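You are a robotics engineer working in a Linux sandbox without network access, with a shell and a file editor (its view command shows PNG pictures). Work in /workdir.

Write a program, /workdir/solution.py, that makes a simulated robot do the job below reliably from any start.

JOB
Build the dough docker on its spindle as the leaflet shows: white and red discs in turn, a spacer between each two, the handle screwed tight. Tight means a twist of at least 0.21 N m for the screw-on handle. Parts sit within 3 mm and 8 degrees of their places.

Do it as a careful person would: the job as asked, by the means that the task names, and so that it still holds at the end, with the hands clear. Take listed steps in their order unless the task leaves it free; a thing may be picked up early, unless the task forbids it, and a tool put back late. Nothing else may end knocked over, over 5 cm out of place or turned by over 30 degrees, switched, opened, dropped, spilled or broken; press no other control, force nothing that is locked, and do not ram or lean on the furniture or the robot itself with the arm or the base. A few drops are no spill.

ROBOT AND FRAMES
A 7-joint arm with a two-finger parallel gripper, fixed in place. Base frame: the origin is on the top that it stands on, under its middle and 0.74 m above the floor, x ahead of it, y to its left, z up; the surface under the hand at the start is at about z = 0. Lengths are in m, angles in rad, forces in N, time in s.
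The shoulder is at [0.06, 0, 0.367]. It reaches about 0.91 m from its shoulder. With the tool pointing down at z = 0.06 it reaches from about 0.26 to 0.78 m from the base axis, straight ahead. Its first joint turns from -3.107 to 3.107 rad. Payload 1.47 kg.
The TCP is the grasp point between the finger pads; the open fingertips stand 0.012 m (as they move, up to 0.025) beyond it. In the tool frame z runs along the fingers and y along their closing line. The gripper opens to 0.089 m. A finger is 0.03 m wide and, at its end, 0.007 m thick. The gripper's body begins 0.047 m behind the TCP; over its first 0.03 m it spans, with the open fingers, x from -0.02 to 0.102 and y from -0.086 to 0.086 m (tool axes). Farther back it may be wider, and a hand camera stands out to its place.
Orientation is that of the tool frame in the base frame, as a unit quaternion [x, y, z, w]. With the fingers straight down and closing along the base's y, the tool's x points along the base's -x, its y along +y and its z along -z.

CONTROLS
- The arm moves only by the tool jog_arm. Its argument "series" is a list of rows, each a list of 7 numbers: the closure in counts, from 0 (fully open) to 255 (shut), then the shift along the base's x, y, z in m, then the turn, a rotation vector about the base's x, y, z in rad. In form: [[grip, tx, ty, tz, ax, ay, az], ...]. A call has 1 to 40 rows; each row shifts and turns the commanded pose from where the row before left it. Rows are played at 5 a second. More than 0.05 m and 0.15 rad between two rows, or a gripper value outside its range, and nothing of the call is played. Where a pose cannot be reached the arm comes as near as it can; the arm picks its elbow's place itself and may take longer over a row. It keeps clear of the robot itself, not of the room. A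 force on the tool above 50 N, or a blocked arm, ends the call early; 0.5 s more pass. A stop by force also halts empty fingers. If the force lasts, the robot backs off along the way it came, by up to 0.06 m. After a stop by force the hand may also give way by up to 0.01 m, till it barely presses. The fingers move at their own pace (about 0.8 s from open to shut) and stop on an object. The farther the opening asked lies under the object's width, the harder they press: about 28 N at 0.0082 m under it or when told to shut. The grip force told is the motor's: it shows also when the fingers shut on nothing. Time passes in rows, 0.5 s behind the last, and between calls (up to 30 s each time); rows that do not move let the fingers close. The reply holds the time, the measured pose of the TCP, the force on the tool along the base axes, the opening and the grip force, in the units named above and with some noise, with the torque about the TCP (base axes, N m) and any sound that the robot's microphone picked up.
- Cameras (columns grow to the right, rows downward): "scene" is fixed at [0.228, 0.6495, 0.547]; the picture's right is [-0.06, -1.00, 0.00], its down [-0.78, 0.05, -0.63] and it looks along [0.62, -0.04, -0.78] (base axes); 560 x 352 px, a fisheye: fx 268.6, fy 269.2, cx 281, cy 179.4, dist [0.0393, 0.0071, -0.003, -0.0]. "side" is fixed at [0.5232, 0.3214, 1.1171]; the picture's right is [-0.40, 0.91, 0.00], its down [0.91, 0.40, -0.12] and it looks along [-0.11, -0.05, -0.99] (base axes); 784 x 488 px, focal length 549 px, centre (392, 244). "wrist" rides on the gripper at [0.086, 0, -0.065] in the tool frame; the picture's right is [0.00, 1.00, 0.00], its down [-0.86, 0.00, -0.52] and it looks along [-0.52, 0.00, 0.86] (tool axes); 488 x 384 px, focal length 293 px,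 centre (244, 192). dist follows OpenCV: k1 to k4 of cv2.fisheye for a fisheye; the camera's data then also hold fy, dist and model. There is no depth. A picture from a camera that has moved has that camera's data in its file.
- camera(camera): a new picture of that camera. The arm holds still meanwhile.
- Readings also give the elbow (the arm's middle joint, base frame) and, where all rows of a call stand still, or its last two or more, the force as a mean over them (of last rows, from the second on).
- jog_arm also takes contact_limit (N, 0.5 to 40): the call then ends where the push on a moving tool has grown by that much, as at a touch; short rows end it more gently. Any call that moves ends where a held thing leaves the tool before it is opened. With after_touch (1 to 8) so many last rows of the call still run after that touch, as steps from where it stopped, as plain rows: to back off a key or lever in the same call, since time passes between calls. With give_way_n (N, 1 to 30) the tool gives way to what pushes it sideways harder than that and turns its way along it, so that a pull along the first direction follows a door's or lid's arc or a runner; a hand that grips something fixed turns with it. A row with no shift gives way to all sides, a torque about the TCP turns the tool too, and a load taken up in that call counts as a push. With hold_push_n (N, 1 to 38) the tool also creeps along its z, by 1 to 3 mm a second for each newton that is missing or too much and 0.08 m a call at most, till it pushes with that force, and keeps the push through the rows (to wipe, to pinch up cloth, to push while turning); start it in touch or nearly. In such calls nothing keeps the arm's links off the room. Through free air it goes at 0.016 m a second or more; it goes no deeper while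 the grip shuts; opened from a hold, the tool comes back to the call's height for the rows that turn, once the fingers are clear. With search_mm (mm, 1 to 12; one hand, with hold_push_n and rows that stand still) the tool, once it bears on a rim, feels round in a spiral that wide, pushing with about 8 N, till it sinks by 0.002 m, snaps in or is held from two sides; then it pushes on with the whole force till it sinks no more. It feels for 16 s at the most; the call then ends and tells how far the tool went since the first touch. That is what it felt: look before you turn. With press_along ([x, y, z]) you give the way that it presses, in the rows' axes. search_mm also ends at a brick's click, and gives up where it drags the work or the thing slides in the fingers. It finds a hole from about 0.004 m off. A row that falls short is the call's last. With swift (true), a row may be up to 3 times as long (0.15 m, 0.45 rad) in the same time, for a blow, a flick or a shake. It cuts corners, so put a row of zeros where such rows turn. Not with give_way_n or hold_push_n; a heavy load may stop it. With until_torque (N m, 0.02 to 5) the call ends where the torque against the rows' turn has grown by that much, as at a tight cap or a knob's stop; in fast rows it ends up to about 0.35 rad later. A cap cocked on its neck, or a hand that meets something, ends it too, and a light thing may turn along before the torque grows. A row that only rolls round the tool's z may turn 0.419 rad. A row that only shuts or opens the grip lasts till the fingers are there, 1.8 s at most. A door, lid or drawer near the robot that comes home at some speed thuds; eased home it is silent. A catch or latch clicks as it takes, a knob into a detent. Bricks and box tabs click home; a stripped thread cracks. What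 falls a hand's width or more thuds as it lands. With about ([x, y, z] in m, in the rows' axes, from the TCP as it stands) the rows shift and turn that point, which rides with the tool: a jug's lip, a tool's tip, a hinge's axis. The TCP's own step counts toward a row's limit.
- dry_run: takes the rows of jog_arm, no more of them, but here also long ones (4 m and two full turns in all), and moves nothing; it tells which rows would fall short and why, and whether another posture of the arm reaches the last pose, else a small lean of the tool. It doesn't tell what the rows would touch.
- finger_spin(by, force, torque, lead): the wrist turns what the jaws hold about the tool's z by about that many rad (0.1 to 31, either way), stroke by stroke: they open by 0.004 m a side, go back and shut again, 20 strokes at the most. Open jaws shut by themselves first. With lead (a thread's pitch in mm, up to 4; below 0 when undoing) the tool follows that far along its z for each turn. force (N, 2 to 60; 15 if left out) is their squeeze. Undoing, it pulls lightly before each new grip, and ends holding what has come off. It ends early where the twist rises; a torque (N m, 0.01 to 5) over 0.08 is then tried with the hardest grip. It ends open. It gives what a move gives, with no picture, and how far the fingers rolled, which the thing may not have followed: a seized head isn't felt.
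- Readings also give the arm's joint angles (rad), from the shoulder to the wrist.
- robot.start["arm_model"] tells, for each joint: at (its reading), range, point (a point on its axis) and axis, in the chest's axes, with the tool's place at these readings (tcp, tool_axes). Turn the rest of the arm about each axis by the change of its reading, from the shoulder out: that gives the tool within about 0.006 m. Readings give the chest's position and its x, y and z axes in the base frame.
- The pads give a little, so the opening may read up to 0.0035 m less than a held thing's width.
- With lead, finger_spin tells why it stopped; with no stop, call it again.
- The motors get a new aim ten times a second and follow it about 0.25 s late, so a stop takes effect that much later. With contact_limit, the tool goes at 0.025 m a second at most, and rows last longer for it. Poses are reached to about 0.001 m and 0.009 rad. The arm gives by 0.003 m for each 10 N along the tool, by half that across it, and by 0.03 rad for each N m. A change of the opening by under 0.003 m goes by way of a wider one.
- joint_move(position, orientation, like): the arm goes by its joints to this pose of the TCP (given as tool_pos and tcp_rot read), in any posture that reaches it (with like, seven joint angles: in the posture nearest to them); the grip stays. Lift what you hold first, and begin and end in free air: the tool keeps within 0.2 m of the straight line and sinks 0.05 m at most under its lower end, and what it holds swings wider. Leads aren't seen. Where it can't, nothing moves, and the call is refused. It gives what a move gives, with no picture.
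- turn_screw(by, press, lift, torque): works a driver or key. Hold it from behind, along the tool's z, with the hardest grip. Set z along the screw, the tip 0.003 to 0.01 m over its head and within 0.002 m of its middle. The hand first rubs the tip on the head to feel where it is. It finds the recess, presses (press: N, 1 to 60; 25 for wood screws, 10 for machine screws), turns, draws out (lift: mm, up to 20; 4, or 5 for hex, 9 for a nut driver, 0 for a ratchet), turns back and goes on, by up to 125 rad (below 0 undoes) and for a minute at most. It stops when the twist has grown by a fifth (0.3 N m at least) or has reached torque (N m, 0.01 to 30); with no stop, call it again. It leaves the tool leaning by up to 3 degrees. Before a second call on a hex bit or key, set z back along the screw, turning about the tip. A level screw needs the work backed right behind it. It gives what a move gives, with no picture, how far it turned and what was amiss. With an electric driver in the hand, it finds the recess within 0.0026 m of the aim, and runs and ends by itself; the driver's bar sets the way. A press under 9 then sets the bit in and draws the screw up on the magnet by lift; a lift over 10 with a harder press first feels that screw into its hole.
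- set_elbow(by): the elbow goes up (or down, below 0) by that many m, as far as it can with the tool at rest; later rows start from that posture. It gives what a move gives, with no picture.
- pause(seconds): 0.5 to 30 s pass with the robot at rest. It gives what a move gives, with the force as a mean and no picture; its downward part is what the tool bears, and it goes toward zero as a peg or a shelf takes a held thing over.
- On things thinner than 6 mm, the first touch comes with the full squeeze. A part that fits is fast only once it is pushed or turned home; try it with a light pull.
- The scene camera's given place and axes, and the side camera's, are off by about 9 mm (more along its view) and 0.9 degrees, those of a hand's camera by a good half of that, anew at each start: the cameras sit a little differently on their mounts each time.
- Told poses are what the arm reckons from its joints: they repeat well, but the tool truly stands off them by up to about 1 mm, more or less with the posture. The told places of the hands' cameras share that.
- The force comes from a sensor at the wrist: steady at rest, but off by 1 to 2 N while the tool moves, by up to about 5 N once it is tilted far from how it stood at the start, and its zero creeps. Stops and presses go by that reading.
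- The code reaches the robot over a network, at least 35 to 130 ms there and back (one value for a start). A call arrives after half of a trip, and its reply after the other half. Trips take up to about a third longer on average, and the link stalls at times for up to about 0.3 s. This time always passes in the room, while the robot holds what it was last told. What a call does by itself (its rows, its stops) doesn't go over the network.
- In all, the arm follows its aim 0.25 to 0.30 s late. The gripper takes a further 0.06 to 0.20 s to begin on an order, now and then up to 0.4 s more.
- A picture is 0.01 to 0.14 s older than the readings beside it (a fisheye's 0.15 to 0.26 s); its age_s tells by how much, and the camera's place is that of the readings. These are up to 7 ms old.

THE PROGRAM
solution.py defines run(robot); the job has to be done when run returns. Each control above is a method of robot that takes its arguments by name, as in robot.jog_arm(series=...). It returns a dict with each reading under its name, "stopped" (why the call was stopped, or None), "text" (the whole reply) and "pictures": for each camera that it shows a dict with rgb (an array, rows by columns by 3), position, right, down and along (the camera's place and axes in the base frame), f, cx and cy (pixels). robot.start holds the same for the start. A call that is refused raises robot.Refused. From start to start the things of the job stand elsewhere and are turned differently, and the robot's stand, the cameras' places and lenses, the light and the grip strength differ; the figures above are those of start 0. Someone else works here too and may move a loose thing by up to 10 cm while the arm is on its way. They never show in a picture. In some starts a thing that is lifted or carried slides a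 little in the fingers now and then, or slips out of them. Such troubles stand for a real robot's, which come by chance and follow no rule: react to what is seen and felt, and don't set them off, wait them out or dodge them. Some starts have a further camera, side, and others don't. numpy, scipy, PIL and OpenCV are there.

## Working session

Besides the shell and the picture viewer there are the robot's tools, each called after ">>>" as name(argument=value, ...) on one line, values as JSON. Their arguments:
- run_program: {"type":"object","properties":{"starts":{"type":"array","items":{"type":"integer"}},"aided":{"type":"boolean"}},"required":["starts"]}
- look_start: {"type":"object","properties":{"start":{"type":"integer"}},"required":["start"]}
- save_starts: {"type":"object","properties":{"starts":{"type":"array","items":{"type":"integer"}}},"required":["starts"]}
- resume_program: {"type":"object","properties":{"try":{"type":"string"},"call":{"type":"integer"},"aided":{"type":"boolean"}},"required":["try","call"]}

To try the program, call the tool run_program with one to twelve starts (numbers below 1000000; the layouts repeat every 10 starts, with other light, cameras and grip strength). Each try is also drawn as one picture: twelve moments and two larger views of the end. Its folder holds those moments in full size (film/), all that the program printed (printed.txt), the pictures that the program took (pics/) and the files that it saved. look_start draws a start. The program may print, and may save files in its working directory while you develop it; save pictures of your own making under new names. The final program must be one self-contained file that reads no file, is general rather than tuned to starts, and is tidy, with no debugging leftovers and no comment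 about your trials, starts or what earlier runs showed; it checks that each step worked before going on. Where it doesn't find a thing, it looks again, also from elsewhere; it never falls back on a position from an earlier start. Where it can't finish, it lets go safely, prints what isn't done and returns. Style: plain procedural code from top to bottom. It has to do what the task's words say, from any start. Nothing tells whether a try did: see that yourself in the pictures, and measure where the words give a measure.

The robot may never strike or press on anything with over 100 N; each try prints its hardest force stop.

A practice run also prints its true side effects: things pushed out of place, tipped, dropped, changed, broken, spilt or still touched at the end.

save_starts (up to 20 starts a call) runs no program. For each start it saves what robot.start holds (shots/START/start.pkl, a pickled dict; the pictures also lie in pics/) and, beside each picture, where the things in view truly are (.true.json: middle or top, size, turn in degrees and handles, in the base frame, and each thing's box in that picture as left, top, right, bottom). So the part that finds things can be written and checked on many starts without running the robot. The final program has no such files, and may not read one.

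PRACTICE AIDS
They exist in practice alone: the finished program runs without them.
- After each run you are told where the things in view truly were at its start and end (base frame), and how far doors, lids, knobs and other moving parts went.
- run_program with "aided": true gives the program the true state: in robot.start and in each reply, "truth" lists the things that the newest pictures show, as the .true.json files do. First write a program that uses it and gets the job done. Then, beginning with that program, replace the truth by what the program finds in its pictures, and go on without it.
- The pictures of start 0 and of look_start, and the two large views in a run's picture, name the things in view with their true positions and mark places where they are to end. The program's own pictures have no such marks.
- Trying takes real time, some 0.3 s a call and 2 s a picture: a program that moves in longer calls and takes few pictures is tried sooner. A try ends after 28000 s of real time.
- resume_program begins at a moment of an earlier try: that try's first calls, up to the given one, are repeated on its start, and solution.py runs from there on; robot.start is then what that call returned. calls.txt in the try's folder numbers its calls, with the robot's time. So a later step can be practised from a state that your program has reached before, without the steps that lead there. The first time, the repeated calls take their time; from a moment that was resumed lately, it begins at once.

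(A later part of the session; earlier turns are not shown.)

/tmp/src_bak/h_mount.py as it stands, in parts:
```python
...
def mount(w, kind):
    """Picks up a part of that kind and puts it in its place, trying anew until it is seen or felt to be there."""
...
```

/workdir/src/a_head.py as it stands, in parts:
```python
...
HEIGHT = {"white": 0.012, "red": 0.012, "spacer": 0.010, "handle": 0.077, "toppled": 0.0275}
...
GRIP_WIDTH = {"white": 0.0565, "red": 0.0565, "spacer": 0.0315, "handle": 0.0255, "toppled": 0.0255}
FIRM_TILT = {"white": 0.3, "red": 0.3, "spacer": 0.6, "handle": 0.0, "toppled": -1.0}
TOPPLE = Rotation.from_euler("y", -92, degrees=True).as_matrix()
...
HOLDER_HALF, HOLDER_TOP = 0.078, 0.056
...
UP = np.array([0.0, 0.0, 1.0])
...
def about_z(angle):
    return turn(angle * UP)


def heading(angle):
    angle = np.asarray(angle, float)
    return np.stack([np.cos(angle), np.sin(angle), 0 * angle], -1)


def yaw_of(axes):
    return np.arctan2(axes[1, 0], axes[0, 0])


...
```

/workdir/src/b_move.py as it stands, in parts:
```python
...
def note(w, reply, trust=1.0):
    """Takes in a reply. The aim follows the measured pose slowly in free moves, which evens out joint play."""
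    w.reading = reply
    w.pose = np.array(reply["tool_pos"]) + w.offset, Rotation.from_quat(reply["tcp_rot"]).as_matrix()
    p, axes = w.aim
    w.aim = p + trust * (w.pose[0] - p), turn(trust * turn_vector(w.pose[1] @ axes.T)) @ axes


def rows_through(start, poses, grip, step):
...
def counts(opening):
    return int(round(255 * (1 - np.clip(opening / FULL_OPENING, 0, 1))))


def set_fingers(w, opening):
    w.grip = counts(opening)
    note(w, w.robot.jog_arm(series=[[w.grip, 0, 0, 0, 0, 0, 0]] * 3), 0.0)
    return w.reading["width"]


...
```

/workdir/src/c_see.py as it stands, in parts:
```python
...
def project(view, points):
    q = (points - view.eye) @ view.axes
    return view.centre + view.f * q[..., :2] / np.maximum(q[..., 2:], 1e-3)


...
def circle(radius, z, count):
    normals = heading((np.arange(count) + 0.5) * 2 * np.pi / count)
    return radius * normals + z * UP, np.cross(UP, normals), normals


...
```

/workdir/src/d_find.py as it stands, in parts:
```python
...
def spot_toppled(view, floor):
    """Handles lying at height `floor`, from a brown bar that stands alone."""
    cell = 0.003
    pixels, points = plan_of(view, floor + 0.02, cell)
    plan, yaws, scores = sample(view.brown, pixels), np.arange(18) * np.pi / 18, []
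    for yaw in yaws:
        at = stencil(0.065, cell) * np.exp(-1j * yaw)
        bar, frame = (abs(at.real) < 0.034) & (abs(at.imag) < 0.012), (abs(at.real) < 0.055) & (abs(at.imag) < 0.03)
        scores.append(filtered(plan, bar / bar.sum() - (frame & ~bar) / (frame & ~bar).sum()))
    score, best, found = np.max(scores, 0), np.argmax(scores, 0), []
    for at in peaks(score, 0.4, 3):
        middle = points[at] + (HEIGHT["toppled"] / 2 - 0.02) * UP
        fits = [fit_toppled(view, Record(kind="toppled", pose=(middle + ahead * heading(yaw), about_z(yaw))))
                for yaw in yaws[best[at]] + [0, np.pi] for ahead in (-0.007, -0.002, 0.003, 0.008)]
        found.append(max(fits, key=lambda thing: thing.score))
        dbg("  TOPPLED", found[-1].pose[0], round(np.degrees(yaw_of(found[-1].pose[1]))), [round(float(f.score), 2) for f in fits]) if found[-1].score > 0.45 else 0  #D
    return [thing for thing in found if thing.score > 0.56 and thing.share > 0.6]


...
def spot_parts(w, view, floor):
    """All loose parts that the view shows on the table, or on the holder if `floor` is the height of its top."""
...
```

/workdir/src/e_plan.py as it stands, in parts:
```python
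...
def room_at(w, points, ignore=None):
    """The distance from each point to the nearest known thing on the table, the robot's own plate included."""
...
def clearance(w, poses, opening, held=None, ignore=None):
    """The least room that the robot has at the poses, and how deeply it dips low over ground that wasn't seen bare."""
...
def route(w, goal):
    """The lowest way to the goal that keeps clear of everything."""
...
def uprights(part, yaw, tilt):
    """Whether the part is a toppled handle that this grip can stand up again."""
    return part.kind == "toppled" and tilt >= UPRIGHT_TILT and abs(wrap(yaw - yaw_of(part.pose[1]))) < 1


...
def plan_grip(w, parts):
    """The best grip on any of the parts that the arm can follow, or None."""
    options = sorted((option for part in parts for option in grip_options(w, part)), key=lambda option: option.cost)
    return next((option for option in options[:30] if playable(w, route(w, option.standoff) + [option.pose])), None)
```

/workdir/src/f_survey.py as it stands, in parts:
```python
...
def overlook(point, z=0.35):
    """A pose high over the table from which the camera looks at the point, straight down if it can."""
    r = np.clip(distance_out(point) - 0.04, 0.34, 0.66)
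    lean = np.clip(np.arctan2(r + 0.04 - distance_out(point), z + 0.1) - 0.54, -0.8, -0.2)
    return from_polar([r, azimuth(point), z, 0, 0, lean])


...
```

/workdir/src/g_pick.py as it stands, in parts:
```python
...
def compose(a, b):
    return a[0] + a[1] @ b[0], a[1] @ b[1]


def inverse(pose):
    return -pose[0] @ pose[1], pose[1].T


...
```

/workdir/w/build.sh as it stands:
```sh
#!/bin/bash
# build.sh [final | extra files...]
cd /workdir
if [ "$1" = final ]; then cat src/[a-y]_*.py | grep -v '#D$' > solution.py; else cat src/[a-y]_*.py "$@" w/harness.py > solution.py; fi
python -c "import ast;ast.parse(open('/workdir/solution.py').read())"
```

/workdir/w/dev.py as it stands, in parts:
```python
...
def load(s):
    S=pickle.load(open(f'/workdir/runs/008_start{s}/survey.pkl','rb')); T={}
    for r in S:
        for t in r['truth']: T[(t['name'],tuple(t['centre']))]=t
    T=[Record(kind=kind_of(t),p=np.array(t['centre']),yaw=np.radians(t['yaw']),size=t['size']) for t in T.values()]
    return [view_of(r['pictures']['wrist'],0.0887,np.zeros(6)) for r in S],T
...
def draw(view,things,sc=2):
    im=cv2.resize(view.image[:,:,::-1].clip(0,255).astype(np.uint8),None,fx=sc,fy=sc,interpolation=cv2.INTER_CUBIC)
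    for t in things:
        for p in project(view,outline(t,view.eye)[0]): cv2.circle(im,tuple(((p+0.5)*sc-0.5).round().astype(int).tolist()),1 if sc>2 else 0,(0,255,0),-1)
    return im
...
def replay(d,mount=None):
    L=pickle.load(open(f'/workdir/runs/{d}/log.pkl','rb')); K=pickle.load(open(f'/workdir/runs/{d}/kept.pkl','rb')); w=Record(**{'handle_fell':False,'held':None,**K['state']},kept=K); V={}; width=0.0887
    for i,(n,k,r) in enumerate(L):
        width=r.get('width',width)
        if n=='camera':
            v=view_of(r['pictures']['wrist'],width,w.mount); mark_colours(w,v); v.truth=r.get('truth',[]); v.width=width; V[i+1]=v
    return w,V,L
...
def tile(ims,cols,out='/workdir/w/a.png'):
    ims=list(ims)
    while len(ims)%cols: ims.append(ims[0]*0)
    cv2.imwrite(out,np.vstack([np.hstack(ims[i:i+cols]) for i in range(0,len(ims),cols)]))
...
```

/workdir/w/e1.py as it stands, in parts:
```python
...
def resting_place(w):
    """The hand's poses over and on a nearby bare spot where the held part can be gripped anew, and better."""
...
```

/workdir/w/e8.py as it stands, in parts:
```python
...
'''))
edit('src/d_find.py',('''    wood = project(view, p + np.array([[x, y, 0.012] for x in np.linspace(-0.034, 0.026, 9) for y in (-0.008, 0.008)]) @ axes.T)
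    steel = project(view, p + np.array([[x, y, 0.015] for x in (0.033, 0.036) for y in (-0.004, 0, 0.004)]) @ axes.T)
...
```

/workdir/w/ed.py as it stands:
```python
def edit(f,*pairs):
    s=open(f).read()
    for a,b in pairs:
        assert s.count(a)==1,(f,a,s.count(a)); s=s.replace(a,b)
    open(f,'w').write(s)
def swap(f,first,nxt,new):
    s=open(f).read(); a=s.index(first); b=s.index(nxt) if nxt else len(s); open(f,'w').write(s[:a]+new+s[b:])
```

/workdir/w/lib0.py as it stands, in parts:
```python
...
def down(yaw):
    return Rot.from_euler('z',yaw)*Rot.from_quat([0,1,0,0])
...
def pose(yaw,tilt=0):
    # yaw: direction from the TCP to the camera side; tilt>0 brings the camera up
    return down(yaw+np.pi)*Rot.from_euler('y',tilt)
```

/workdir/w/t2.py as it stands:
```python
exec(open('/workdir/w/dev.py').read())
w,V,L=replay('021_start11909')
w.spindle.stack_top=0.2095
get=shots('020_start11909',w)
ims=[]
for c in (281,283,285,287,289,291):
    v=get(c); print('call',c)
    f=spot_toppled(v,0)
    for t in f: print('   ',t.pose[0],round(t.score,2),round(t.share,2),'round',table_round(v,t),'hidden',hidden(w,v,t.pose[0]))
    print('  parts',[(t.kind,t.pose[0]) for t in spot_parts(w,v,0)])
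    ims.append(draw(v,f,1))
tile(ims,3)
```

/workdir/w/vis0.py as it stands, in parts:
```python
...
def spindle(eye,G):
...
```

```bash
cd /workdir && cat > w/t3.py <<'P'
exec(open('/workdir/w/dev.py').read())
def dbg(*a): pass
def playable(w,poses): return True
RUNS='018_start80 018_start31 018_start42 015_start13 018_start54 018_start95 018_start106 018_start67 015_start18 018_start79'.split()
def state(d):
    K=pickle.load(open(f'/workdir/runs/{d}/kept.pkl','rb'))
    k=[k for k,v in K.items() if k.startswith('w_') and v['spindle'].stack_top>0.209][0]
    return Record(**K[k])
def chain(w,part):
    w.parts=[part]; w.held=None; steps=[]
    for _ in range(6):
        g=plan_grip(w,w.parts)
        if g is None: return steps+['NOGRIP']
        part=g.part
        p,axes=compose(inverse(g.pose),part.pose)
        w.held=Record(kind=part.kind,pose=(p*[1,0,1],axes),width=GRIP_WIDTH[part.kind],firm=abs(g.tilt)<=FIRM_TILT[part.kind])
        if uprights(part,g.yaw,g.tilt): w.held.kind,w.held.pose='handle',(w.held.pose[0],axes@TOPPLE)
        steps.append('%s%.1f/%.0f'%(part.kind[0],g.tilt,g.room*1000))
        w.parts=[]; w.aim=w.pose=g.standoff
        if w.held.firm: return steps
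        try: above,down=resting_place(w)
        except Trouble: return steps+['NOROOM']
        path=route(w,above); room,doubt=clearance(w,path,w.held.width,w.held)
        if room<0.005: steps.append('TIGHT%.0f'%(room*1000))
        p,axes=compose(down,w.held.pose)
        w.parts=[Record(kind=w.held.kind,pose=(np.r_[p[:2],HEIGHT[w.held.kind]/2],axes))]
        w.aim=w.pose=(down[0]+0.07*UP,down[1]); w.held=None
    return steps+['LOOP']
if __name__=='__main__':
  rng=np.random.default_rng(1)
  for d in RUNS:
    w=state(d); h=[p for p in w.parts if p.kind=='handle'][0].pose[0]*[1,1,0]; s=w.spindle.pose[0]
    res=[]; t0=time.time()
    while len(res)<int(sys.argv[1]):
        p=h+(s-h)*rng.uniform(0,1)+np.r_[rng.normal(0,0.04,2),0]
        w.parts=[]
        yaw=rng.uniform(-np.pi,np.pi)
        if room_at(w,np.array([p+k*0.03*heading(yaw)+0.014*UP for k in (-1,0,1)])).min()<0.014: continue
        w.aim=w.pose=overlook(p)
        r=chain(w,Record(kind='toppled',pose=(p+HEIGHT['toppled']/2*UP,about_z(yaw)))); res.append(r)
        if any(x[0].isupper() for x in r): print('   ',p.round(3),round(np.degrees(yaw)),'room',room_at(w,p+0.01*UP).round(3),r)
    print(d,'steps',np.bincount([len(r) for r in res]),'t %.1f'%((time.time()-t0)/len(res)),res[0],flush=True)
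P
python w/t3.py 20
```

```text
018_start80 steps [ 0  0  8 12] t 0.2 ['t0.7/4', 't0.9/27', 'h0.0/23']
    [ 0.089 -0.416 -0.   ] 110 room -0.018 ['NOGRIP']
    [ 0.09  -0.404 -0.   ] -102 room -0.018 ['NOGRIP']
018_start31 steps [ 0  2  3 15] t 0.3 ['t0.9/3', 'h0.0/54']
    [ 0.084 -0.386 -0.   ] 65 room -0.018 ['NOGRIP']
018_start42 steps [ 0  1  6 13] t 0.3 ['t0.9/5', 'h0.0/39']
    [ 0.118 -0.359  0.   ] 46 room -0.018 ['NOGRIP']
    [ 0.156 -0.294  0.   ] 27 room -0.018 ['NOGRIP']
015_start13 steps [ 0  2  5 13] t 0.2 ['t0.9/22', 'h0.0/44']
    [ 0.12   0.406 -0.   ] 76 room -0.018 ['NOGRIP']
018_start54 steps [ 0  1  0 19] t 0.3 ['t0.0/18', 't0.9/19', 'h0.0/49']
    [ 0.279  0.777 -0.   ] 116 room -0.018 ['NOGRIP']
    [ 0.276  0.822 -0.   ] 164 room -0.018 ['NOGRIP']
    [ 0.241  0.779 -0.   ] 7 room -0.018 ['NOGRIP']
    [ 0.262  0.539 -0.   ] -13 room -0.018 ['NOGRIP']
018_start95 steps [ 0  4  2 14] t 0.2 ['t0.1/37', 't0.9/11', 'h0.0/37']
    [ 0.314 -0.166 -0.   ] -89 room -0.018 ['NOGRIP']
    [ 0.313 -0.179 -0.   ] -96 room -0.018 ['NOGRIP']
018_start106 steps [ 0  2  4 14] t 0.2 ['NOGRIP']
    [ 0.152 -0.247 -0.   ] 108 room -0.018 ['NOGRIP']
    [ 0.231 -0.229 -0.   ] -97 room -0.018 ['NOGRIP']
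    [ 0.219 -0.216 -0.   ] -127 room -0.018 ['NOGRIP']
    [ 0.125 -0.143 -0.   ] 39 room -0.018 ['NOGRIP']
    [ 0.435 -0.184 -0.   ] 132 room -0.018 ['NOGRIP']
018_start67 steps [ 0  5  1 14] t 0.2 ['NOGRIP']
015_start18 steps [ 0  0  6 14] t 0.2 ['t0.0/13', 't0.9/28', 'h0.0/48']
    [ 0.179  0.821 -0.   ] 109 room -0.018 ['NOGRIP']
018_start79 steps [ 0  1  3 16] t 0.3 ['t0.0/13', 't0.9/20', 'h0.0/56']
```

```bash
cd /workdir && cat > w/e2.py <<'P'
exec(open('w/ed.py').read())
edit('src/d_find.py',
('''                for yaw in yaws[best[at]] + [0, np.pi] for ahead in (-0.007, -0.002, 0.003, 0.008)]
''','''                for yaw in yaws[best[at]] + np.r_[-0.1, 0, 0.1, np.pi - 0.1, np.pi, np.pi + 0.1]
                for ahead in (-0.007, -0.002, 0.003, 0.008, 0.013)]
'''),
('[round(float(f.score), 2) for f in fits])','[round(float(max(f.score for f in h)), 2) for h in (fits[:15], fits[15:])])'))
P
python w/e2.py; python w/t2.py | grep -v "^   "; cat > w/t4.py <<'P'
exec(open('/workdir/w/dev.py').read())
w,V,L=replay('021_start11909')
w.spindle.stack_top=0.2095
_d=dbg
def dbg(*a): pass
for i,v in V.items():
    if i<235: continue
    t0=time.time()
    t=[t for t in v.truth if 'handle' in t['name']]
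    print(i,t and (t[0]['centre'],t[0]['yaw']),[(p.kind,p.pose[0].round(3).tolist(),round(np.degrees(yaw_of(p.pose[1]))),round(float(p.score),2)) for f in (0,HOLDER_TOP) for p in spot_parts(w,v,f)],'%.1fs'%(time.time()-t0))
P
python w/t4.py
```

```text
call 281
  TOPPLED [0.1925 0.6803 0.0138] -89 [0.49, 0.57]
  TOPPLED [0.1925 0.6803 0.0138] -89 [0.49, 0.57]
  parts [('toppled', array([0.1925, 0.6803, 0.0138]))]
call 283
  TOPPLED [0.1891 0.6801 0.0138] -94 [0.43, 0.53]
  TOPPLED [0.192  0.6799 0.0138] -88 [0.56, 0.71]
  TOPPLED [0.1919 0.6798 0.0138] -89 [0.44, 0.67]
  TOPPLED [0.1891 0.6801 0.0138] -94 [0.43, 0.53]
  TOPPLED [0.192  0.6799 0.0138] -88 [0.56, 0.71]
  TOPPLED [0.1919 0.6798 0.0138] -89 [0.44, 0.67]
  parts [('toppled', array([0.192 , 0.6799, 0.0138]))]
call 285
  TOPPLED [-0.0542  0.2004  0.0137] -155 [0.38, 0.52]
  TOPPLED [-0.0542  0.2004  0.0137] -155 [0.38, 0.52]
  parts []
call 287
  parts []
call 289
  parts []
call 291
  TOPPLED [0.1914 0.6789 0.0138] -88 [0.61, 0.77]
  TOPPLED [0.1914 0.679  0.0138] -88 [0.62, 0.77]
  TOPPLED [0.1914 0.6789 0.0138] -88 [0.61, 0.77]
  TOPPLED [0.1914 0.679  0.0138] -88 [0.62, 0.77]
  parts [('toppled', array([0.1914, 0.6789, 0.0138]))]
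240 ([0.18, 0.709, 0.039], 117.0) [] 2.0s
247 ([0.18, 0.709, 0.039], 117.0) [] 2.0s
252 ([0.18, 0.709, 0.039], 117.0) [('handle', [0.18, 0.71, 0.039], 117, 0.69)] 1.4s
259 ([0.119, 0.689, 0.014], 100.0) [('toppled', [0.12, 0.69, 0.014], 11, 0.85)] 2.2s
262 ([0.119, 0.689, 0.014], 100.0) [('toppled', [0.12, 0.69, 0.014], 10, 0.69)] 1.5s
268 ([0.127, 0.691, 0.014], 99.0) [('toppled', [0.128, 0.692, 0.014], 9, 0.71)] 1.5s
271 ([0.127, 0.691, 0.014], 99.0) [('toppled', [0.128, 0.692, 0.014], 9, 0.68)] 1.3s
283 ([0.165, 0.631, 0.014], 170.0) [('toppled', [0.166, 0.632, 0.014], 80, 0.59)] 1.1s
290 ([0.165, 0.631, 0.014], 170.0) [('toppled', [0.166, 0.632, 0.014], 80, 0.78)] 1.9s
293 ([0.165, 0.631, 0.014], 170.0) [('toppled', [0.166, 0.632, 0.014], 80, 0.57)] 1.2s
305 ([0.164, 0.63, 0.014], 170.0) [('toppled', [0.165, 0.631, 0.014], 80, 0.62)] 1.4s
316 ([0.165, 0.632, 0.014], 171.0) [('toppled', [0.165, 0.633, 0.014], 81, 0.6)] 1.4s
328 ([0.164, 0.631, 0.014], 170.0) [('toppled', [0.165, 0.633, 0.014], 80, 0.62)] 1.3s
340 ([0.164, 0.63, 0.014], 171.0) [('toppled', [0.165, 0.632, 0.014], 81, 0.58)] 1.3s
352 ([0.164, 0.631, 0.014], 171.0) [('toppled', [0.165, 0.632, 0.014], 81, 0.6)] 1.3s
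```

```bash
cd /workdir && cat > w/drops.py <<'P'


# ---- development: drops parts on purpose
_travel = travel
DROP = Record(rng=None, n=0, chance=0.42)
def travel(w, goal):
    if DROP.rng is None:
        DROP.rng = np.random.default_rng(int(abs(w.mount[0]) * 1e9) + 1)
    if w.held and w.reading["width"] > 0.008 and DROP.rng.random() < DROP.chance:
        rows = rows_through(w.aim, route(w, goal), w.grip, 0.048)
        k = int(DROP.rng.integers(0, max(len(rows) - 2, 1)))
        opened = counts(w.held.width + 0.014)
        rows = (rows[:k] + [[opened] + r[1:] for r in rows[k:k + 3]])[-40:]
        note(w, w.robot.jog_arm(series=rows))
        set_fingers(w, 0)
        DROP.n += 1
        dbg("  DROPPED", DROP.n, w.held.kind, w.pose[0])
        w.reading["stopped"] = "the held thing left the tool"
    else:
        _travel(w, goal)
P
w/build.sh w/drops.py
```

```text
(no output)
```

>>> run_program(starts=[11909,20001,20003,20005,20006,20007], aided=true)

```text
start 11909: the program ran to its end; ended at 759 s after 358 calls; force stops 0; side effects: none; picture: runs/024_start11909/film.png
truly, at the start (base frame, m): pin disc middle [0.288, 0.27, 0.006], turned 97.0 degrees; spacer ring middle [0.4, 0.495, 0.005], turned 56.0 degrees; pin disc middle [0.123, 0.27, 0.006], turned 114.0 degrees; spacer ring middle [0.348, 0.625, 0.005], turned 94.0 degrees; pin disc middle [0.175, 0.175, 0.006], turned 136.0 degrees; spacer ring middle [0.345, 0.723, 0.005], turned 101.0 degrees; pin disc middle [0.387, 0.188, 0.006], turned -168.0 degrees; spacer ring middle [0.098, 0.436, 0.005], turned 87.0 degrees; pin disc middle [0.271, 0.113, 0.006], turned 153.0 degrees; spacer ring middle [0.219, 0.586, 0.005], turned 96.0 degrees; pin disc middle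 [0.155, 0.084, 0.006], turned -177.0 degrees; screw-on handle middle [0.18, 0.709, 0.039], turned 117.0 degrees; leaflet middle [-0.052, 0.471, 0.133], turned 89.0 degrees; docker spindle middle [0.22, 0.42, 0.12], turned 90.0 degrees; granite holder middle [0.22, 0.42, 0.028], turned 90.0 degrees
truly, at the end (base frame, m): pin disc middle [0.22, 0.42, 0.139], turned -91.0 degrees; spacer ring middle [0.221, 0.42, 0.15], turned 147.0 degrees; pin disc middle [0.22, 0.42, 0.161], turned 88.0 degrees; spacer ring middle [0.221, 0.42, 0.194], turned 103.0 degrees; pin disc middle [0.22, 0.42, 0.183], turned 178.0 degrees; spacer ring middle [0.22, 0.419, 0.172], turned 77.0 degrees; pin disc middle [0.221, 0.419, 0.205], turned 179.0 degrees; spacer ring middle [0.22, 0.419, 0.128], turned 177.0 degrees; pin disc middle [0.22, 0.42, 0.095], turned 177.0 degrees; spacer ring middle [0.22, 0.419, 0.106], turned -76.0 degrees; pin disc middle [0.22, 0.42, 0.117], turned -91.0 degrees; screw-on handle middle [0.22, 0.42, 0.249], turned 49.0 degrees; docker spindle middle [0.22, 0.42, 0.12], turned 89.0 degrees; granite holder middle [0.22, 0.42, 0.028], turned 90.0 degrees; leaflet middle [-0.052, 0.471, 0.133], turned 89.0 degrees
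Done: all discs and spacers are on the spindle and the handle is tight.
calls 358 real s 1622 clock 758.8

start 20001: the program ran to its end; ended at 796 s after 373 calls; force stops 0; side effects: none; picture: runs/024_start20001/film.png
truly, at the start (base frame, m): pin disc middle [0.36, -0.349, 0.006], turned 155.0 degrees; spacer ring middle [0.186, -0.24, 0.005], turned 168.0 degrees; pin disc middle [0.331, -0.494, 0.006], turned 137.0 degrees; spacer ring middle [0.159, -0.149, 0.005], turned 114.0 degrees; pin disc middle [0.28, -0.604, 0.006], turned 152.0 degrees; spacer ring middle [0.245, -0.159, 0.005], turned 106.0 degrees; pin disc middle [0.484, -0.479, 0.006], turned -148.0 degrees; spacer ring middle [0.085, -0.335, 0.005], turned 153.0 degrees; pin disc middle [0.374, -0.576, 0.006], turned -120.0 degrees; spacer ring middle [0.0, -0.267, 0.005], turned 160.0 degrees; pin disc middle [0.389, -0.733, 0.006], turned -81.0 degrees; screw-on handle middle [-0.002, -0.363, 0.039], turned 168.0 degrees; docker spindle middle [0.212, -0.396, 0.12], turned 135.0 degrees; granite holder middle [0.212, -0.396, 0.028], turned 135.0 degrees
truly, at the end (base frame, m): pin disc middle [0.212, -0.396, 0.139], turned -136.0 degrees; spacer ring middle [0.212, -0.396, 0.106], turned 162.0 degrees; pin disc middle [0.212, -0.396, 0.117], turned -136.0 degrees; spacer ring middle [0.212, -0.395, 0.194], turned -23.0 degrees; pin disc middle [0.212, -0.396, 0.095], turned 132.0 degrees; spacer ring middle [0.212, -0.396, 0.172], turned 149.0 degrees; pin disc middle [0.212, -0.396, 0.161], turned -137.0 degrees; spacer ring middle [0.212, -0.396, 0.15], turned -77.0 degrees; pin disc middle [0.212, -0.396, 0.183], turned -137.0 degrees; spacer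 ring middle [0.212, -0.396, 0.128], turned -123.0 degrees; pin disc middle [0.212, -0.396, 0.205], turned 133.0 degrees; screw-on handle middle [0.212, -0.396, 0.249], turned 160.0 degrees; docker spindle middle [0.212, -0.396, 0.12], turned 134.0 degrees; granite holder middle [0.212, -0.396, 0.028], turned 135.0 degrees; leaflet middle [-0.067, -0.54, 0.133], turned 137.0 degrees
Done: all discs and spacers are on the spindle and the handle is tight.
calls 373 real s 1613 clock 796.2

start 20003: the program ran to its end; ended at 551 s after 314 calls; force stops 0; side effects: none; picture: runs/024_start20003/film.png
truly, at the start (base frame, m): pin disc middle [0.407, -0.392, 0.006], turned 145.0 degrees; spacer ring middle [0.283, -0.246, 0.005], turned 159.0 degrees; pin disc middle [0.331, -0.5, 0.006], turned 135.0 degrees; spacer ring middle [0.211, -0.148, 0.005], turned 108.0 degrees; pin disc middle [0.353, -0.601, 0.006], turned -179.0 degrees; spacer ring middle [0.138, -0.199, 0.005], turned 153.0 degrees; pin disc middle [0.491, -0.441, 0.006], turned -155.0 degrees; spacer ring middle [0.133, -0.295, 0.005], turned 133.0 degrees; pin disc middle [0.535, -0.562, 0.006], turned -101.0 degrees; spacer ring middle [0.032, -0.313, 0.005], turned 171.0 degrees; pin disc middle [0.446, -0.654, 0.006], turned -90.0 degrees; screw-on handle middle [-0.064, -0.295, 0.039], turned 103.0 degrees; docker spindle middle [0.212, -0.396, 0.12], turned 135.0 degrees; leaflet middle [0.119, -0.624, 0.133], turned 143.0 degrees; granite holder middle [0.212, -0.396, 0.028], turned 135.0 degrees
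truly, at the end (base frame, m): pin disc middle [0.363, -0.395, 0.006], turned -167.0 degrees; spacer ring middle [0.212, -0.396, 0.15], turned 44.0 degrees; pin disc middle [0.303, -0.472, 0.006], turned -145.0 degrees; spacer ring middle [0.213, -0.396, 0.128], turned 1.0 degrees; pin disc middle [0.212, -0.396, 0.095], turned 43.0 degrees; spacer ring middle [0.212, -0.396, 0.106], turned -164.0 degrees; pin disc middle [0.341, -0.441, 0.006], turned -150.0 degrees; spacer ring middle [0.175, -0.355, 0.061], turned 119.0 degrees; pin disc middle [0.212, -0.396, 0.139], turned -136.0 degrees; spacer ring middle [0.099, -0.36, 0.016], turned -125.0 degrees; pin disc middle [0.212, -0.396, 0.117], turned 135.0 degrees; screw-on handle middle [-0.064, -0.295, 0.039], turned 103.0 degrees; docker spindle middle [0.212, -0.396, 0.12], turned 135.0 degrees; granite holder middle [0.212, -0.396, 0.028], turned 135.0 degrees; leaflet middle [0.119, -0.624, 0.133], turned 143.0 degrees
Not done: a red disc couldn't be picked up. Still to go on: red disc, spacer, white disc, spacer, red disc, handle.
calls 314 real s 793 clock 551.0

start 20005: the program ran to its end; ended at 1176 s after 539 calls; force stops 0; side effects: none; picture: runs/024_start20005/film.png
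truly, at the start (base frame, m): pin disc middle [0.346, 0.296, 0.006], turned 83.0 degrees; spacer ring middle [0.279, 0.561, 0.005], turned 72.0 degrees; pin disc middle [0.215, 0.277, 0.006], turned 80.0 degrees; spacer ring middle [0.385, 0.595, 0.005], turned 105.0 degrees; pin disc middle [0.163, 0.176, 0.006], turned 130.0 degrees; spacer ring middle [0.316, 0.642, 0.005], turned 112.0 degrees; pin disc middle [0.321, 0.171, 0.006], turned 137.0 degrees; spacer ring middle [0.192, 0.577, 0.005], turned 85.0 degrees; pin disc middle [0.285, 0.043, 0.006], turned 169.0 degrees; spacer ring middle [0.231, 0.665, 0.005], turned 107.0 degrees; pin disc middle [0.164, 0.083, 0.006], turned -180.0 degrees; screw-on handle middle [0.285, 0.757, 0.039], turned 90.0 degrees; docker spindle middle [0.22, 0.42, 0.12], turned 90.0 degrees; granite holder middle [0.22, 0.42, 0.028], turned 90.0 degrees
truly, at the end (base frame, m): pin disc middle [0.22, 0.42, 0.095], turned -91.0 degrees; spacer ring middle [0.22, 0.42, 0.106], turned 140.0 degrees; pin disc middle [0.22, 0.42, 0.205], turned -92.0 degrees; spacer ring middle [0.219, 0.42, 0.194], turned -141.0 degrees; pin disc middle [0.22, 0.42, 0.183], turned 88.0 degrees; spacer ring middle [0.22, 0.42, 0.128], turned 158.0 degrees; pin disc middle [0.22, 0.42, 0.117], turned 179.0 degrees; spacer ring middle [0.219, 0.42, 0.172], turned -11.0 degrees; pin disc middle [0.22, 0.42, 0.139], turned -93.0 degrees; spacer ring middle [0.22, 0.42, 0.15], turned 124.0 degrees; pin disc middle [0.22, 0.42, 0.161], turned -94.0 degrees; screw-on handle middle [0.22, 0.42, 0.249], turned -65.0 degrees; docker spindle middle [0.22, 0.42, 0.12], turned 88.0 degrees; granite holder middle [0.22, 0.42, 0.028], turned 90.0 degrees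; leaflet middle [-0.053, 0.429, 0.133], turned 104.0 degrees
Done: all discs and spacers are on the spindle and the handle is tight.
calls 539 real s 2554 clock 1176.2

start 20006: the program ran to its end; ended at 775 s after 363 calls; force stops 0; side effects: none; picture: runs/024_start20006/film.png
truly, at the start (base frame, m): pin disc middle [0.531, 0.01, 0.006], turned -154.0 degrees; spacer ring middle [0.415, 0.021, 0.005], turned 156.0 degrees; pin disc middle [0.586, -0.099, 0.006], turned 173.0 degrees; spacer ring middle [0.291, -0.101, 0.005], turned -180.0 degrees; pin disc middle [0.639, -0.195, 0.006], turned -116.0 degrees; spacer ring middle [0.194, 0.05, 0.005], turned -155.0 degrees; pin disc middle [0.636, 0.016, 0.006], turned -117.0 degrees; spacer ring middle [0.299, -0.188, 0.005], turned -169.0 degrees; pin disc middle [0.736, -0.018, 0.006], turned -81.0 degrees; spacer ring middle [0.218, -0.141, 0.005], turned -173.0 degrees; pin disc middle [0.778, -0.27, 0.006], turned -45.0 degrees; screw-on handle middle [0.127, -0.273, 0.039], turned 179.0 degrees; docker spindle middle [0.43, -0.13, 0.12], turned -180.0 degrees; granite holder middle [0.43, -0.13, 0.028], turned -180.0 degrees
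truly, at the end (base frame, m): pin disc middle [0.43, -0.13, 0.139], turned 178.0 degrees; spacer ring middle [0.43, -0.129, 0.172], turned 133.0 degrees; pin disc middle [0.43, -0.13, 0.161], turned 178.0 degrees; spacer ring middle [0.43, -0.13, 0.128], turned 174.0 degrees; pin disc middle [0.43, -0.13, 0.095], turned -92.0 degrees; spacer ring middle [0.43, -0.129, 0.15], turned 90.0 degrees; pin disc middle [0.43, -0.13, 0.117], turned -92.0 degrees; spacer ring middle [0.43, -0.129, 0.194], turned 84.0 degrees; pin disc middle [0.43, -0.13, 0.183], turned -92.0 degrees; spacer ring middle [0.43, -0.13, 0.106], turned -140.0 degrees; pin disc middle [0.43, -0.13, 0.205], turned -92.0 degrees; screw-on handle middle [0.43, -0.13, 0.249], turned -131.0 degrees; docker spindle middle [0.43, -0.13, 0.12], turned 179.0 degrees; granite holder middle [0.43, -0.13, 0.028], turned -180.0 degrees; leaflet middle [0.5, -0.376, 0.133], turned 178.0 degrees
Done: all discs and spacers are on the spindle and the handle is tight.
calls 363 real s 1645 clock 774.6

start 20007: the program ran to its end; ended at 605 s after 360 calls; force stops 0; side effects: none; picture: runs/024_start20007/film.png
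truly, at the start (base frame, m): pin disc middle [0.551, -0.265, 0.006], turned 150.0 degrees; spacer ring middle [0.478, -0.114, 0.005], turned 139.0 degrees; pin disc middle [0.411, -0.383, 0.006], turned 159.0 degrees; spacer ring middle [0.361, -0.069, 0.005], turned 100.0 degrees; pin disc middle [0.46, -0.493, 0.006], turned 169.0 degrees; spacer ring middle [0.244, 0.017, 0.005], turned 118.0 degrees; pin disc middle [0.583, -0.373, 0.006], turned 175.0 degrees; spacer ring middle [0.301, -0.134, 0.005], turned 102.0 degrees; pin disc middle [0.675, -0.466, 0.006], turned -150.0 degrees; spacer ring middle [0.262, -0.06, 0.005], turned 151.0 degrees; pin disc middle [0.488, -0.594, 0.006], turned -139.0 degrees; screw-on handle middle [0.162, -0.193, 0.039], turned 140.0 degrees; docker spindle middle [0.353, -0.255, 0.12], turned 135.0 degrees; granite holder middle [0.353, -0.255, 0.028], turned 135.0 degrees
truly, at the end (base frame, m): pin disc middle [0.36, -0.392, 0.006], turned -13.0 degrees; spacer ring middle [0.353, -0.255, 0.15], turned 60.0 degrees; pin disc middle [0.411, -0.382, 0.006], turned 160.0 degrees; spacer ring middle [0.354, -0.255, 0.106], turned 72.0 degrees; pin disc middle [0.354, -0.255, 0.095], turned 134.0 degrees; spacer ring middle [0.353, -0.255, 0.172], turned -172.0 degrees; pin disc middle [0.354, -0.254, 0.117], turned -45.0 degrees; spacer ring middle [0.311, -0.159, 0.005], turned 106.0 degrees; pin disc middle [0.354, -0.255, 0.139], turned 135.0 degrees; spacer ring middle [0.353, -0.254, 0.128], turned -99.0 degrees; pin disc middle [0.354, -0.254, 0.161], turned -135.0 degrees; screw-on handle middle [0.162, -0.193, 0.039], turned 140.0 degrees; docker spindle middle [0.354, -0.255, 0.12], turned 135.0 degrees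; leaflet middle [0.108, -0.414, 0.133], turned 120.0 degrees; granite holder middle [0.354, -0.255, 0.028], turned 135.0 degrees
Not done: a white disc couldn't be picked up. Still to go on: white disc, spacer, red disc, handle.
calls 360 real s 959 clock 605.2
```

```bash
cd /workdir; for s in 11909 20001 20003 20005 20006 20007; do echo $s drops $(grep -c DROPPED runs/024_start$s/dbg.txt) handle-drops $(grep DROPPED runs/024_start$s/dbg.txt | grep -c "handle\|toppled") gone $(grep -c GONE runs/024_start$s/dbg.txt); done; for s in 20003 20007; do echo == $s; tail -32 runs/024_start$s/dbg.txt | cut -c1-190; done
```

```text
11909 drops 7 handle-drops 0 gone 0
20001 drops 9 handle-drops 0 gone 1
20003 drops 9 handle-drops 0 gone 1
20005 drops 12 handle-drops 5 gone 6
20006 drops 8 handle-drops 0 gone 0
20007 drops 9 handle-drops 0 gone 1
== 20003
[244]   down z 0.2115 of 0.2112 off [-0.7068  0.0953] [-0.3, 0.0, 0.5] 0.0564
[245]   down z 0.2005 of 0.2002 off [-0.3068 -0.2047] [-0.4, -0.1, 0.6] 0.0564
[246]   down z 0.1586 of 0.1583 off [-0.9068  0.0953] [-0.5, 0.1, 0.3] 0.0564
[249]   stack [-0.5025  0.0971 -0.9606] score 0.72 share 1.00
[252] pick spacer [ 0.2647 -0.3004  0.005 ] twist 1.83 tilt 0.00 room 0.005 cost 0.29
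[256]   at grip: off [ 0.356   0.2094 -0.6813] [-0.2, 0.1, 0.5]
[257]   closed 0.0312 [-0.1, -0.2, 0.5]
[258]   route [[0.26, -0.3, 0.3], [0.21, -0.4, 0.3]] room 0.027
[260]   held [-0.0766 -0.0139 -0.0105] [-0. -0. -0.] score 0.81 share 0.84
[260]   wide [ 0.0533 -0.0155 -0.1627] [-0.  -0.1 -0. ] score 0.83 share 0.84
[260]   spindle [ 0.0089 -0.0336  0.0048] [ 0.05 -0.03 -0.08] score 0.63 share 0.98
[262]   down z 0.2113 of 0.2112 off [-0.2826 -0.0509] [-0.7, -0.2, 0.5] 0.0312
[263]   down z 0.2008 of 0.2002 off [-0.2826  0.1491] [-0.4, -0.3, 0.7] 0.0312
[264]   down z 0.1594 of 0.1593 off [0.2174 0.8491] [-0.5, -0.2, 0.5] 0.0312
[267]   stack [-0.427   0.2605  0.0685] score 0.60 share 1.00
[268] pick red [ 0.3059 -0.4662  0.006 ] twist 0.56 tilt 0.00 room 0.007 cost 0.21
[272]    ! jog_arm [0.3068, -0.4663, 0.0371] 0.0725 [-0.5, -0.1, 1.1] ['stopped in row 2: the force on the tool changed by as much as was asked; the commanded pose now lies on the ro']
[272]   at grip: off [ 1.0013 -0.5724 13.8173] [-0.5, -0.1, 1.1]
[274] pick red [ 0.3059 -0.4662  0.006 ] twist 0.04 tilt 0.00 room 0.006 cost 0.25
[278]    ! jog_arm [0.3078, -0.4679, 0.0347] 0.0725 [0.0, -0.5, 1.2] ['stopped in row 2: the force on the tool changed by as much as was asked; the commanded pose now lies on the ro']
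[278]   at grip: off [ 0.1164 -0.6036 11.4558] [0.0, -0.5, 1.2]
[280] pick red [ 0.3078 -0.4678  0.006 ] twist -0.02 tilt 0.00 room 0.007 cost 0.21
[284]    ! jog_arm [0.3063, -0.4688, 0.034] 0.0725 [-0.8, -0.6, 1.2] ['stopped in row 2: the force on the tool changed by as much as was asked; the commanded pose now lies on the ro']
[284]   at grip: off [ 0.0219 -0.9146 10.7009] [-0.8, -0.6, 1.2]
[286] pick red [ 0.3064 -0.4684  0.006 ] twist 0.56 tilt 0.00 room 0.009 cost 0.15
[289] pick red [ 0.3039 -0.4717  0.006 ] twist 0.16 tilt 0.00 room 0.014 cost 0.01
[293]    ! jog_arm [0.3037, -0.4706, 0.0322] 0.0725 [-0.9, -0.2, 1.0] ['stopped in row 2: the force on the tool changed by as much as was asked; the commanded pose now lies on the ro']
[293]   at grip: off [0.2961 0.4348 8.9135] [-0.9, -0.2, 1.0]
[295] pick red [ 0.3036 -0.4716  0.006 ] twist 0.16 tilt 0.00 room 0.014 cost 0.02
[299]    ! jog_arm [0.3046, -0.4711, 0.0313] 0.0725 [-0.2, -0.5, 0.7] ['stopped in row 3: the force on the tool changed by as much as was asked; the commanded pose now lies on the ro']
[299]   at grip: off [1.2175 0.4817 7.9932] [-0.2, -0.5, 0.7]
[301] pick red [ 0.3036 -0.4721  0.006 ] twist 0.15 tilt 0.00 room 0.014 cost 0.02
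== 20007
[294] pick white [ 0.3588 -0.3929  0.006 ] twist 1.75 tilt 0.70 room -0.002 cost 3.50
[298]    ! jog_arm [0.3556, -0.397, 0.0288] 0.0725 [-0.4, -0.6, -1.3] ['stopped in row 3: the force on the tool changed by as much as was asked; the commanded pose now lies on the ro']
[298]   at grip: off [-1.7069 -1.8597  1.144 ] [-0.4, -0.6, -1.3]
[299]   closed 0.0481 [-4.1, -1.7, 1.3]
[302] pick white [ 0.3589 -0.3929  0.006 ] twist 1.75 tilt 0.70 room -0.002 cost 3.51
[306]    ! jog_arm [0.3555, -0.397, 0.0294] 0.0728 [-0.4, -0.5, -1.5] ['stopped in row 3: the force on the tool changed by as much as was asked; the commanded pose now lies on the ro']
[306]   at grip: off [-1.6865 -1.6762  1.755 ] [-0.4, -0.5, -1.5]
[307]   closed 0.0484 [-4.0, -1.6, 1.0]
[310] pick white [ 0.3588 -0.3931  0.006 ] twist 1.75 tilt 0.70 room -0.001 cost 3.50
[314]   at grip: off [-1.2528 -1.9327  0.5548] [-1.6, -1.3, 0.7]
[315]   closed 0.0481 [-5.8, -3.1, 3.2]
[318] pick white [ 0.3588 -0.393   0.006 ] twist 1.75 tilt 0.70 room -0.002 cost 3.50
[322]    ! jog_arm [0.3548, -0.3956, 0.0298] 0.0725 [-0.8, -0.5, -1.4] ['stopped in row 3: the force on the tool changed by as much as was asked; the commanded pose now lies on the ro']
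[322]   at grip: off [-2.0344 -2.5411  2.2146] [-0.8, -0.5, -1.4]
[324] pick white [ 0.3584 -0.3909  0.006 ] twist 1.75 tilt 0.70 room -0.003 cost 3.54
[328]    ! jog_arm [0.3552, -0.3965, 0.0302] 0.0725 [-0.6, -0.4, -1.2] ['stopped in row 3: the force on the tool changed by as much as was asked; the commanded pose now lies on the ro']
[328]   at grip: off [-1.7988 -3.0745  2.6014] [-0.6, -0.4, -1.2]
[330] pick white [ 0.3586 -0.3913  0.0059] twist 1.75 tilt 0.70 room -0.003 cost 3.53
[334]    ! jog_arm [0.3548, -0.3962, 0.0299] 0.0725 [-0.6, 0.2, -1.5] ['stopped in row 3: the force on the tool changed by as much as was asked; the commanded pose now lies on the ro']
[334]   at grip: off [-2.1002 -2.9118  2.2474] [-0.6, 0.2, -1.5]
[336] pick white [ 0.3586 -0.3912  0.006 ] twist 1.75 tilt 0.70 room -0.003 cost 3.53
[340]    ! jog_arm [0.3548, -0.3959, 0.0295] 0.0725 [-0.5, -0.8, -0.5] ['stopped in row 3: the force on the tool changed by as much as was asked; the commanded pose now lies on the ro']
[340]   at grip: off [-1.995  -2.7812  1.8441] [-0.5, -0.8, -0.5]
[342] pick white [ 0.3585 -0.3911  0.006 ] twist 1.75 tilt 0.70 room -0.003 cost 3.53
[346]    ! jog_arm [0.3544, -0.3956, 0.0305] 0.0725 [-0.6, 0.0, -0.8] ['stopped in row 3: the force on the tool changed by as much as was asked; the commanded pose now lies on the ro']
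[346]   at grip: off [-2.4029 -2.6669  2.8632] [-0.6, 0.0, -0.8]
[348] pick white [ 0.3584 -0.3909  0.006 ] twist 1.75 tilt 0.70 room -0.003 cost 3.54
[352]    ! jog_arm [0.3541, -0.3955, 0.0311] 0.0725 [-0.7, -0.4, -1.3] ['stopped in row 3: the force on the tool changed by as much as was asked; the commanded pose now lies on the ro']
[352]   at grip: off [-2.7196 -2.3553  3.4781] [-0.7, -0.4, -1.3]
[354] pick white [ 0.3585 -0.391   0.006 ] twist 1.75 tilt 0.70 room -0.003 cost 3.53
[358]    ! jog_arm [0.3547, -0.3959, 0.0293] 0.0725 [-0.9, -0.2, -0.5] ['stopped in row 3: the force on the tool changed by as much as was asked; the commanded pose now lies on the ro']
[358]   at grip: off [-2.1396 -2.7555  1.689 ] [-0.9, -0.2, -0.5]
```

View /workdir/runs/024_start20003/film.png

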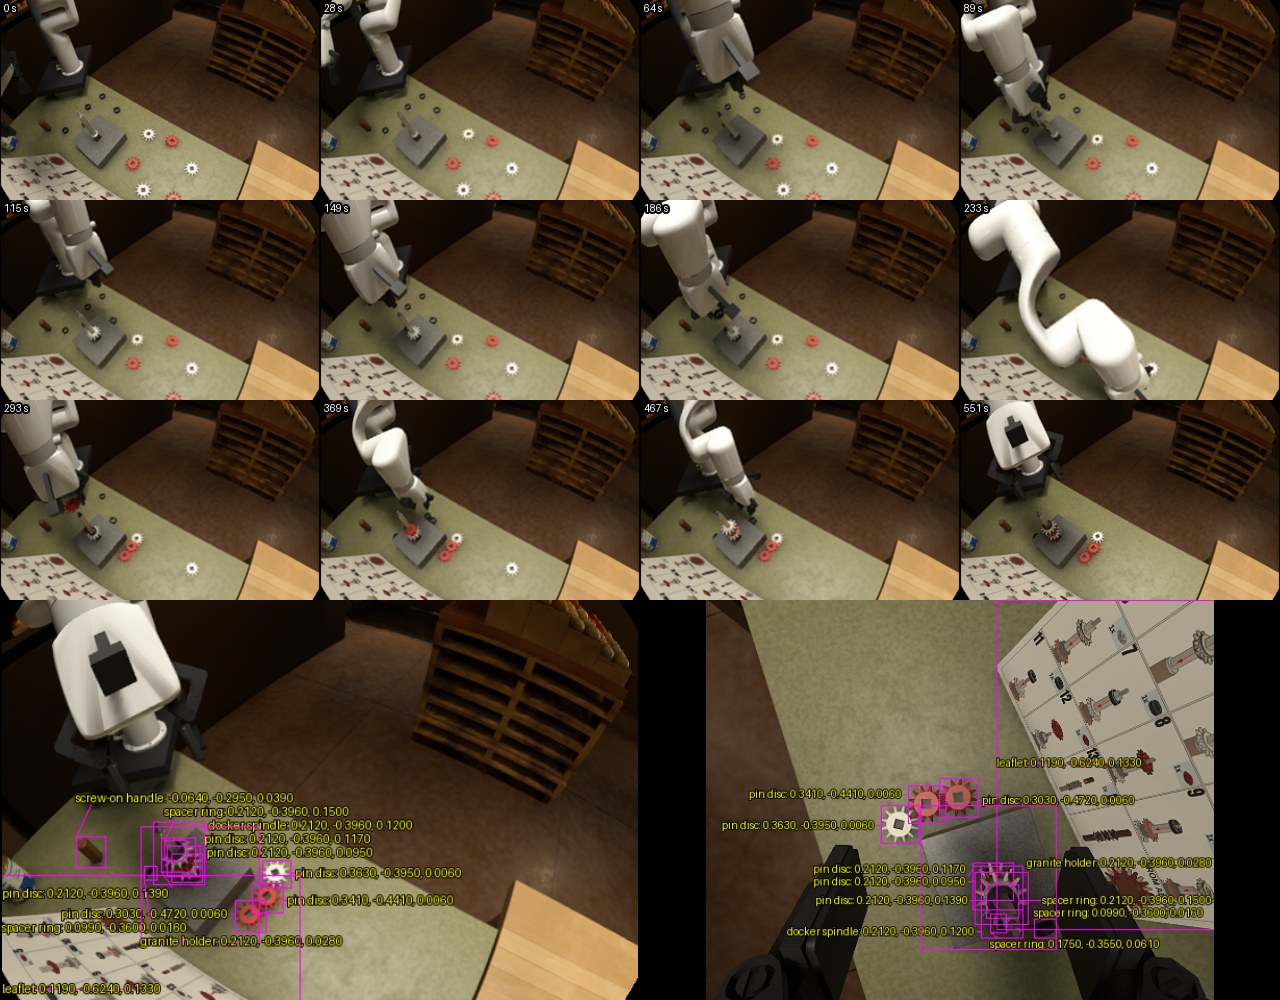

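```bash
cd /workdir && cat > w/t5.py <<'P'
exec(open('/workdir/w/dev.py').read())
def dbg(*a): pass
ims=[]
for d,cs in (('024_start20003',(270,291)),('024_start20007',(296,))):
    w,V,L=replay(d)
    K=w.kept; last=[k for k in K if k.startswith('w_')][-1]; print(last,[(p.kind,p.pose[0].round(3).tolist()) for p in K[last]['parts']])
    w.spindle=K[last]['spindle']
    for c in cs:
        c=min(V,key=lambda k:abs(k-c)); v=V[c]; f=spot_parts(w,v,0); print(d,c,[(p.kind,p.pose[0].round(3).tolist(),round(float(p.score),2)) for p in f]); ims.append(draw(v,f,1))
    if d.endswith('3'):
        for c,v in V.items():
            t=[t for t in v.truth if 'spacer' in t['name'] and abs(t['centre'][2]-0.016)<0.002]
            if t and len(ims)<5:
                px=project(v,np.array(t[0]['centre']))
                if 20<px[0]<468 and 20<px[1]<250: print(c,t[0]['centre'],px); ims.append(draw(v,spot_parts(w,v,0),1)); cv2.circle(ims[-1],tuple(px.astype(int).tolist()),22,(0,255,255))
tile(ims,3)
P
python w/t5.py
```

```text
w_267 [('handle', [-0.063, -0.296, 0.038]), ('red', [0.306, -0.466, 0.006])]
024_start20003 270 [('red', [0.306, -0.466, 0.006], 0.73), ('white', [0.358, -0.403, 0.006], 0.64)]
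024_start20003 291 [('red', [0.304, -0.472, 0.006], 0.81), ('white', [0.361, -0.401, 0.006], 0.62)]
223 [0.099, -0.36, 0.016] [324.4513 197.2604]
230 [0.099, -0.36, 0.016] [325.5002 198.1995]
242 [0.099, -0.36, 0.016] [334.4771 178.2115]
w_279 [('red', [0.409, -0.382, 0.006]), ('handle', [0.161, -0.192, 0.038]), ('spacer', [0.31, -0.159, 0.005])]
024_start20007 296 [('red', [0.41, -0.382, 0.006], 0.75), ('white', [0.359, -0.393, 0.006], 0.74)]
```

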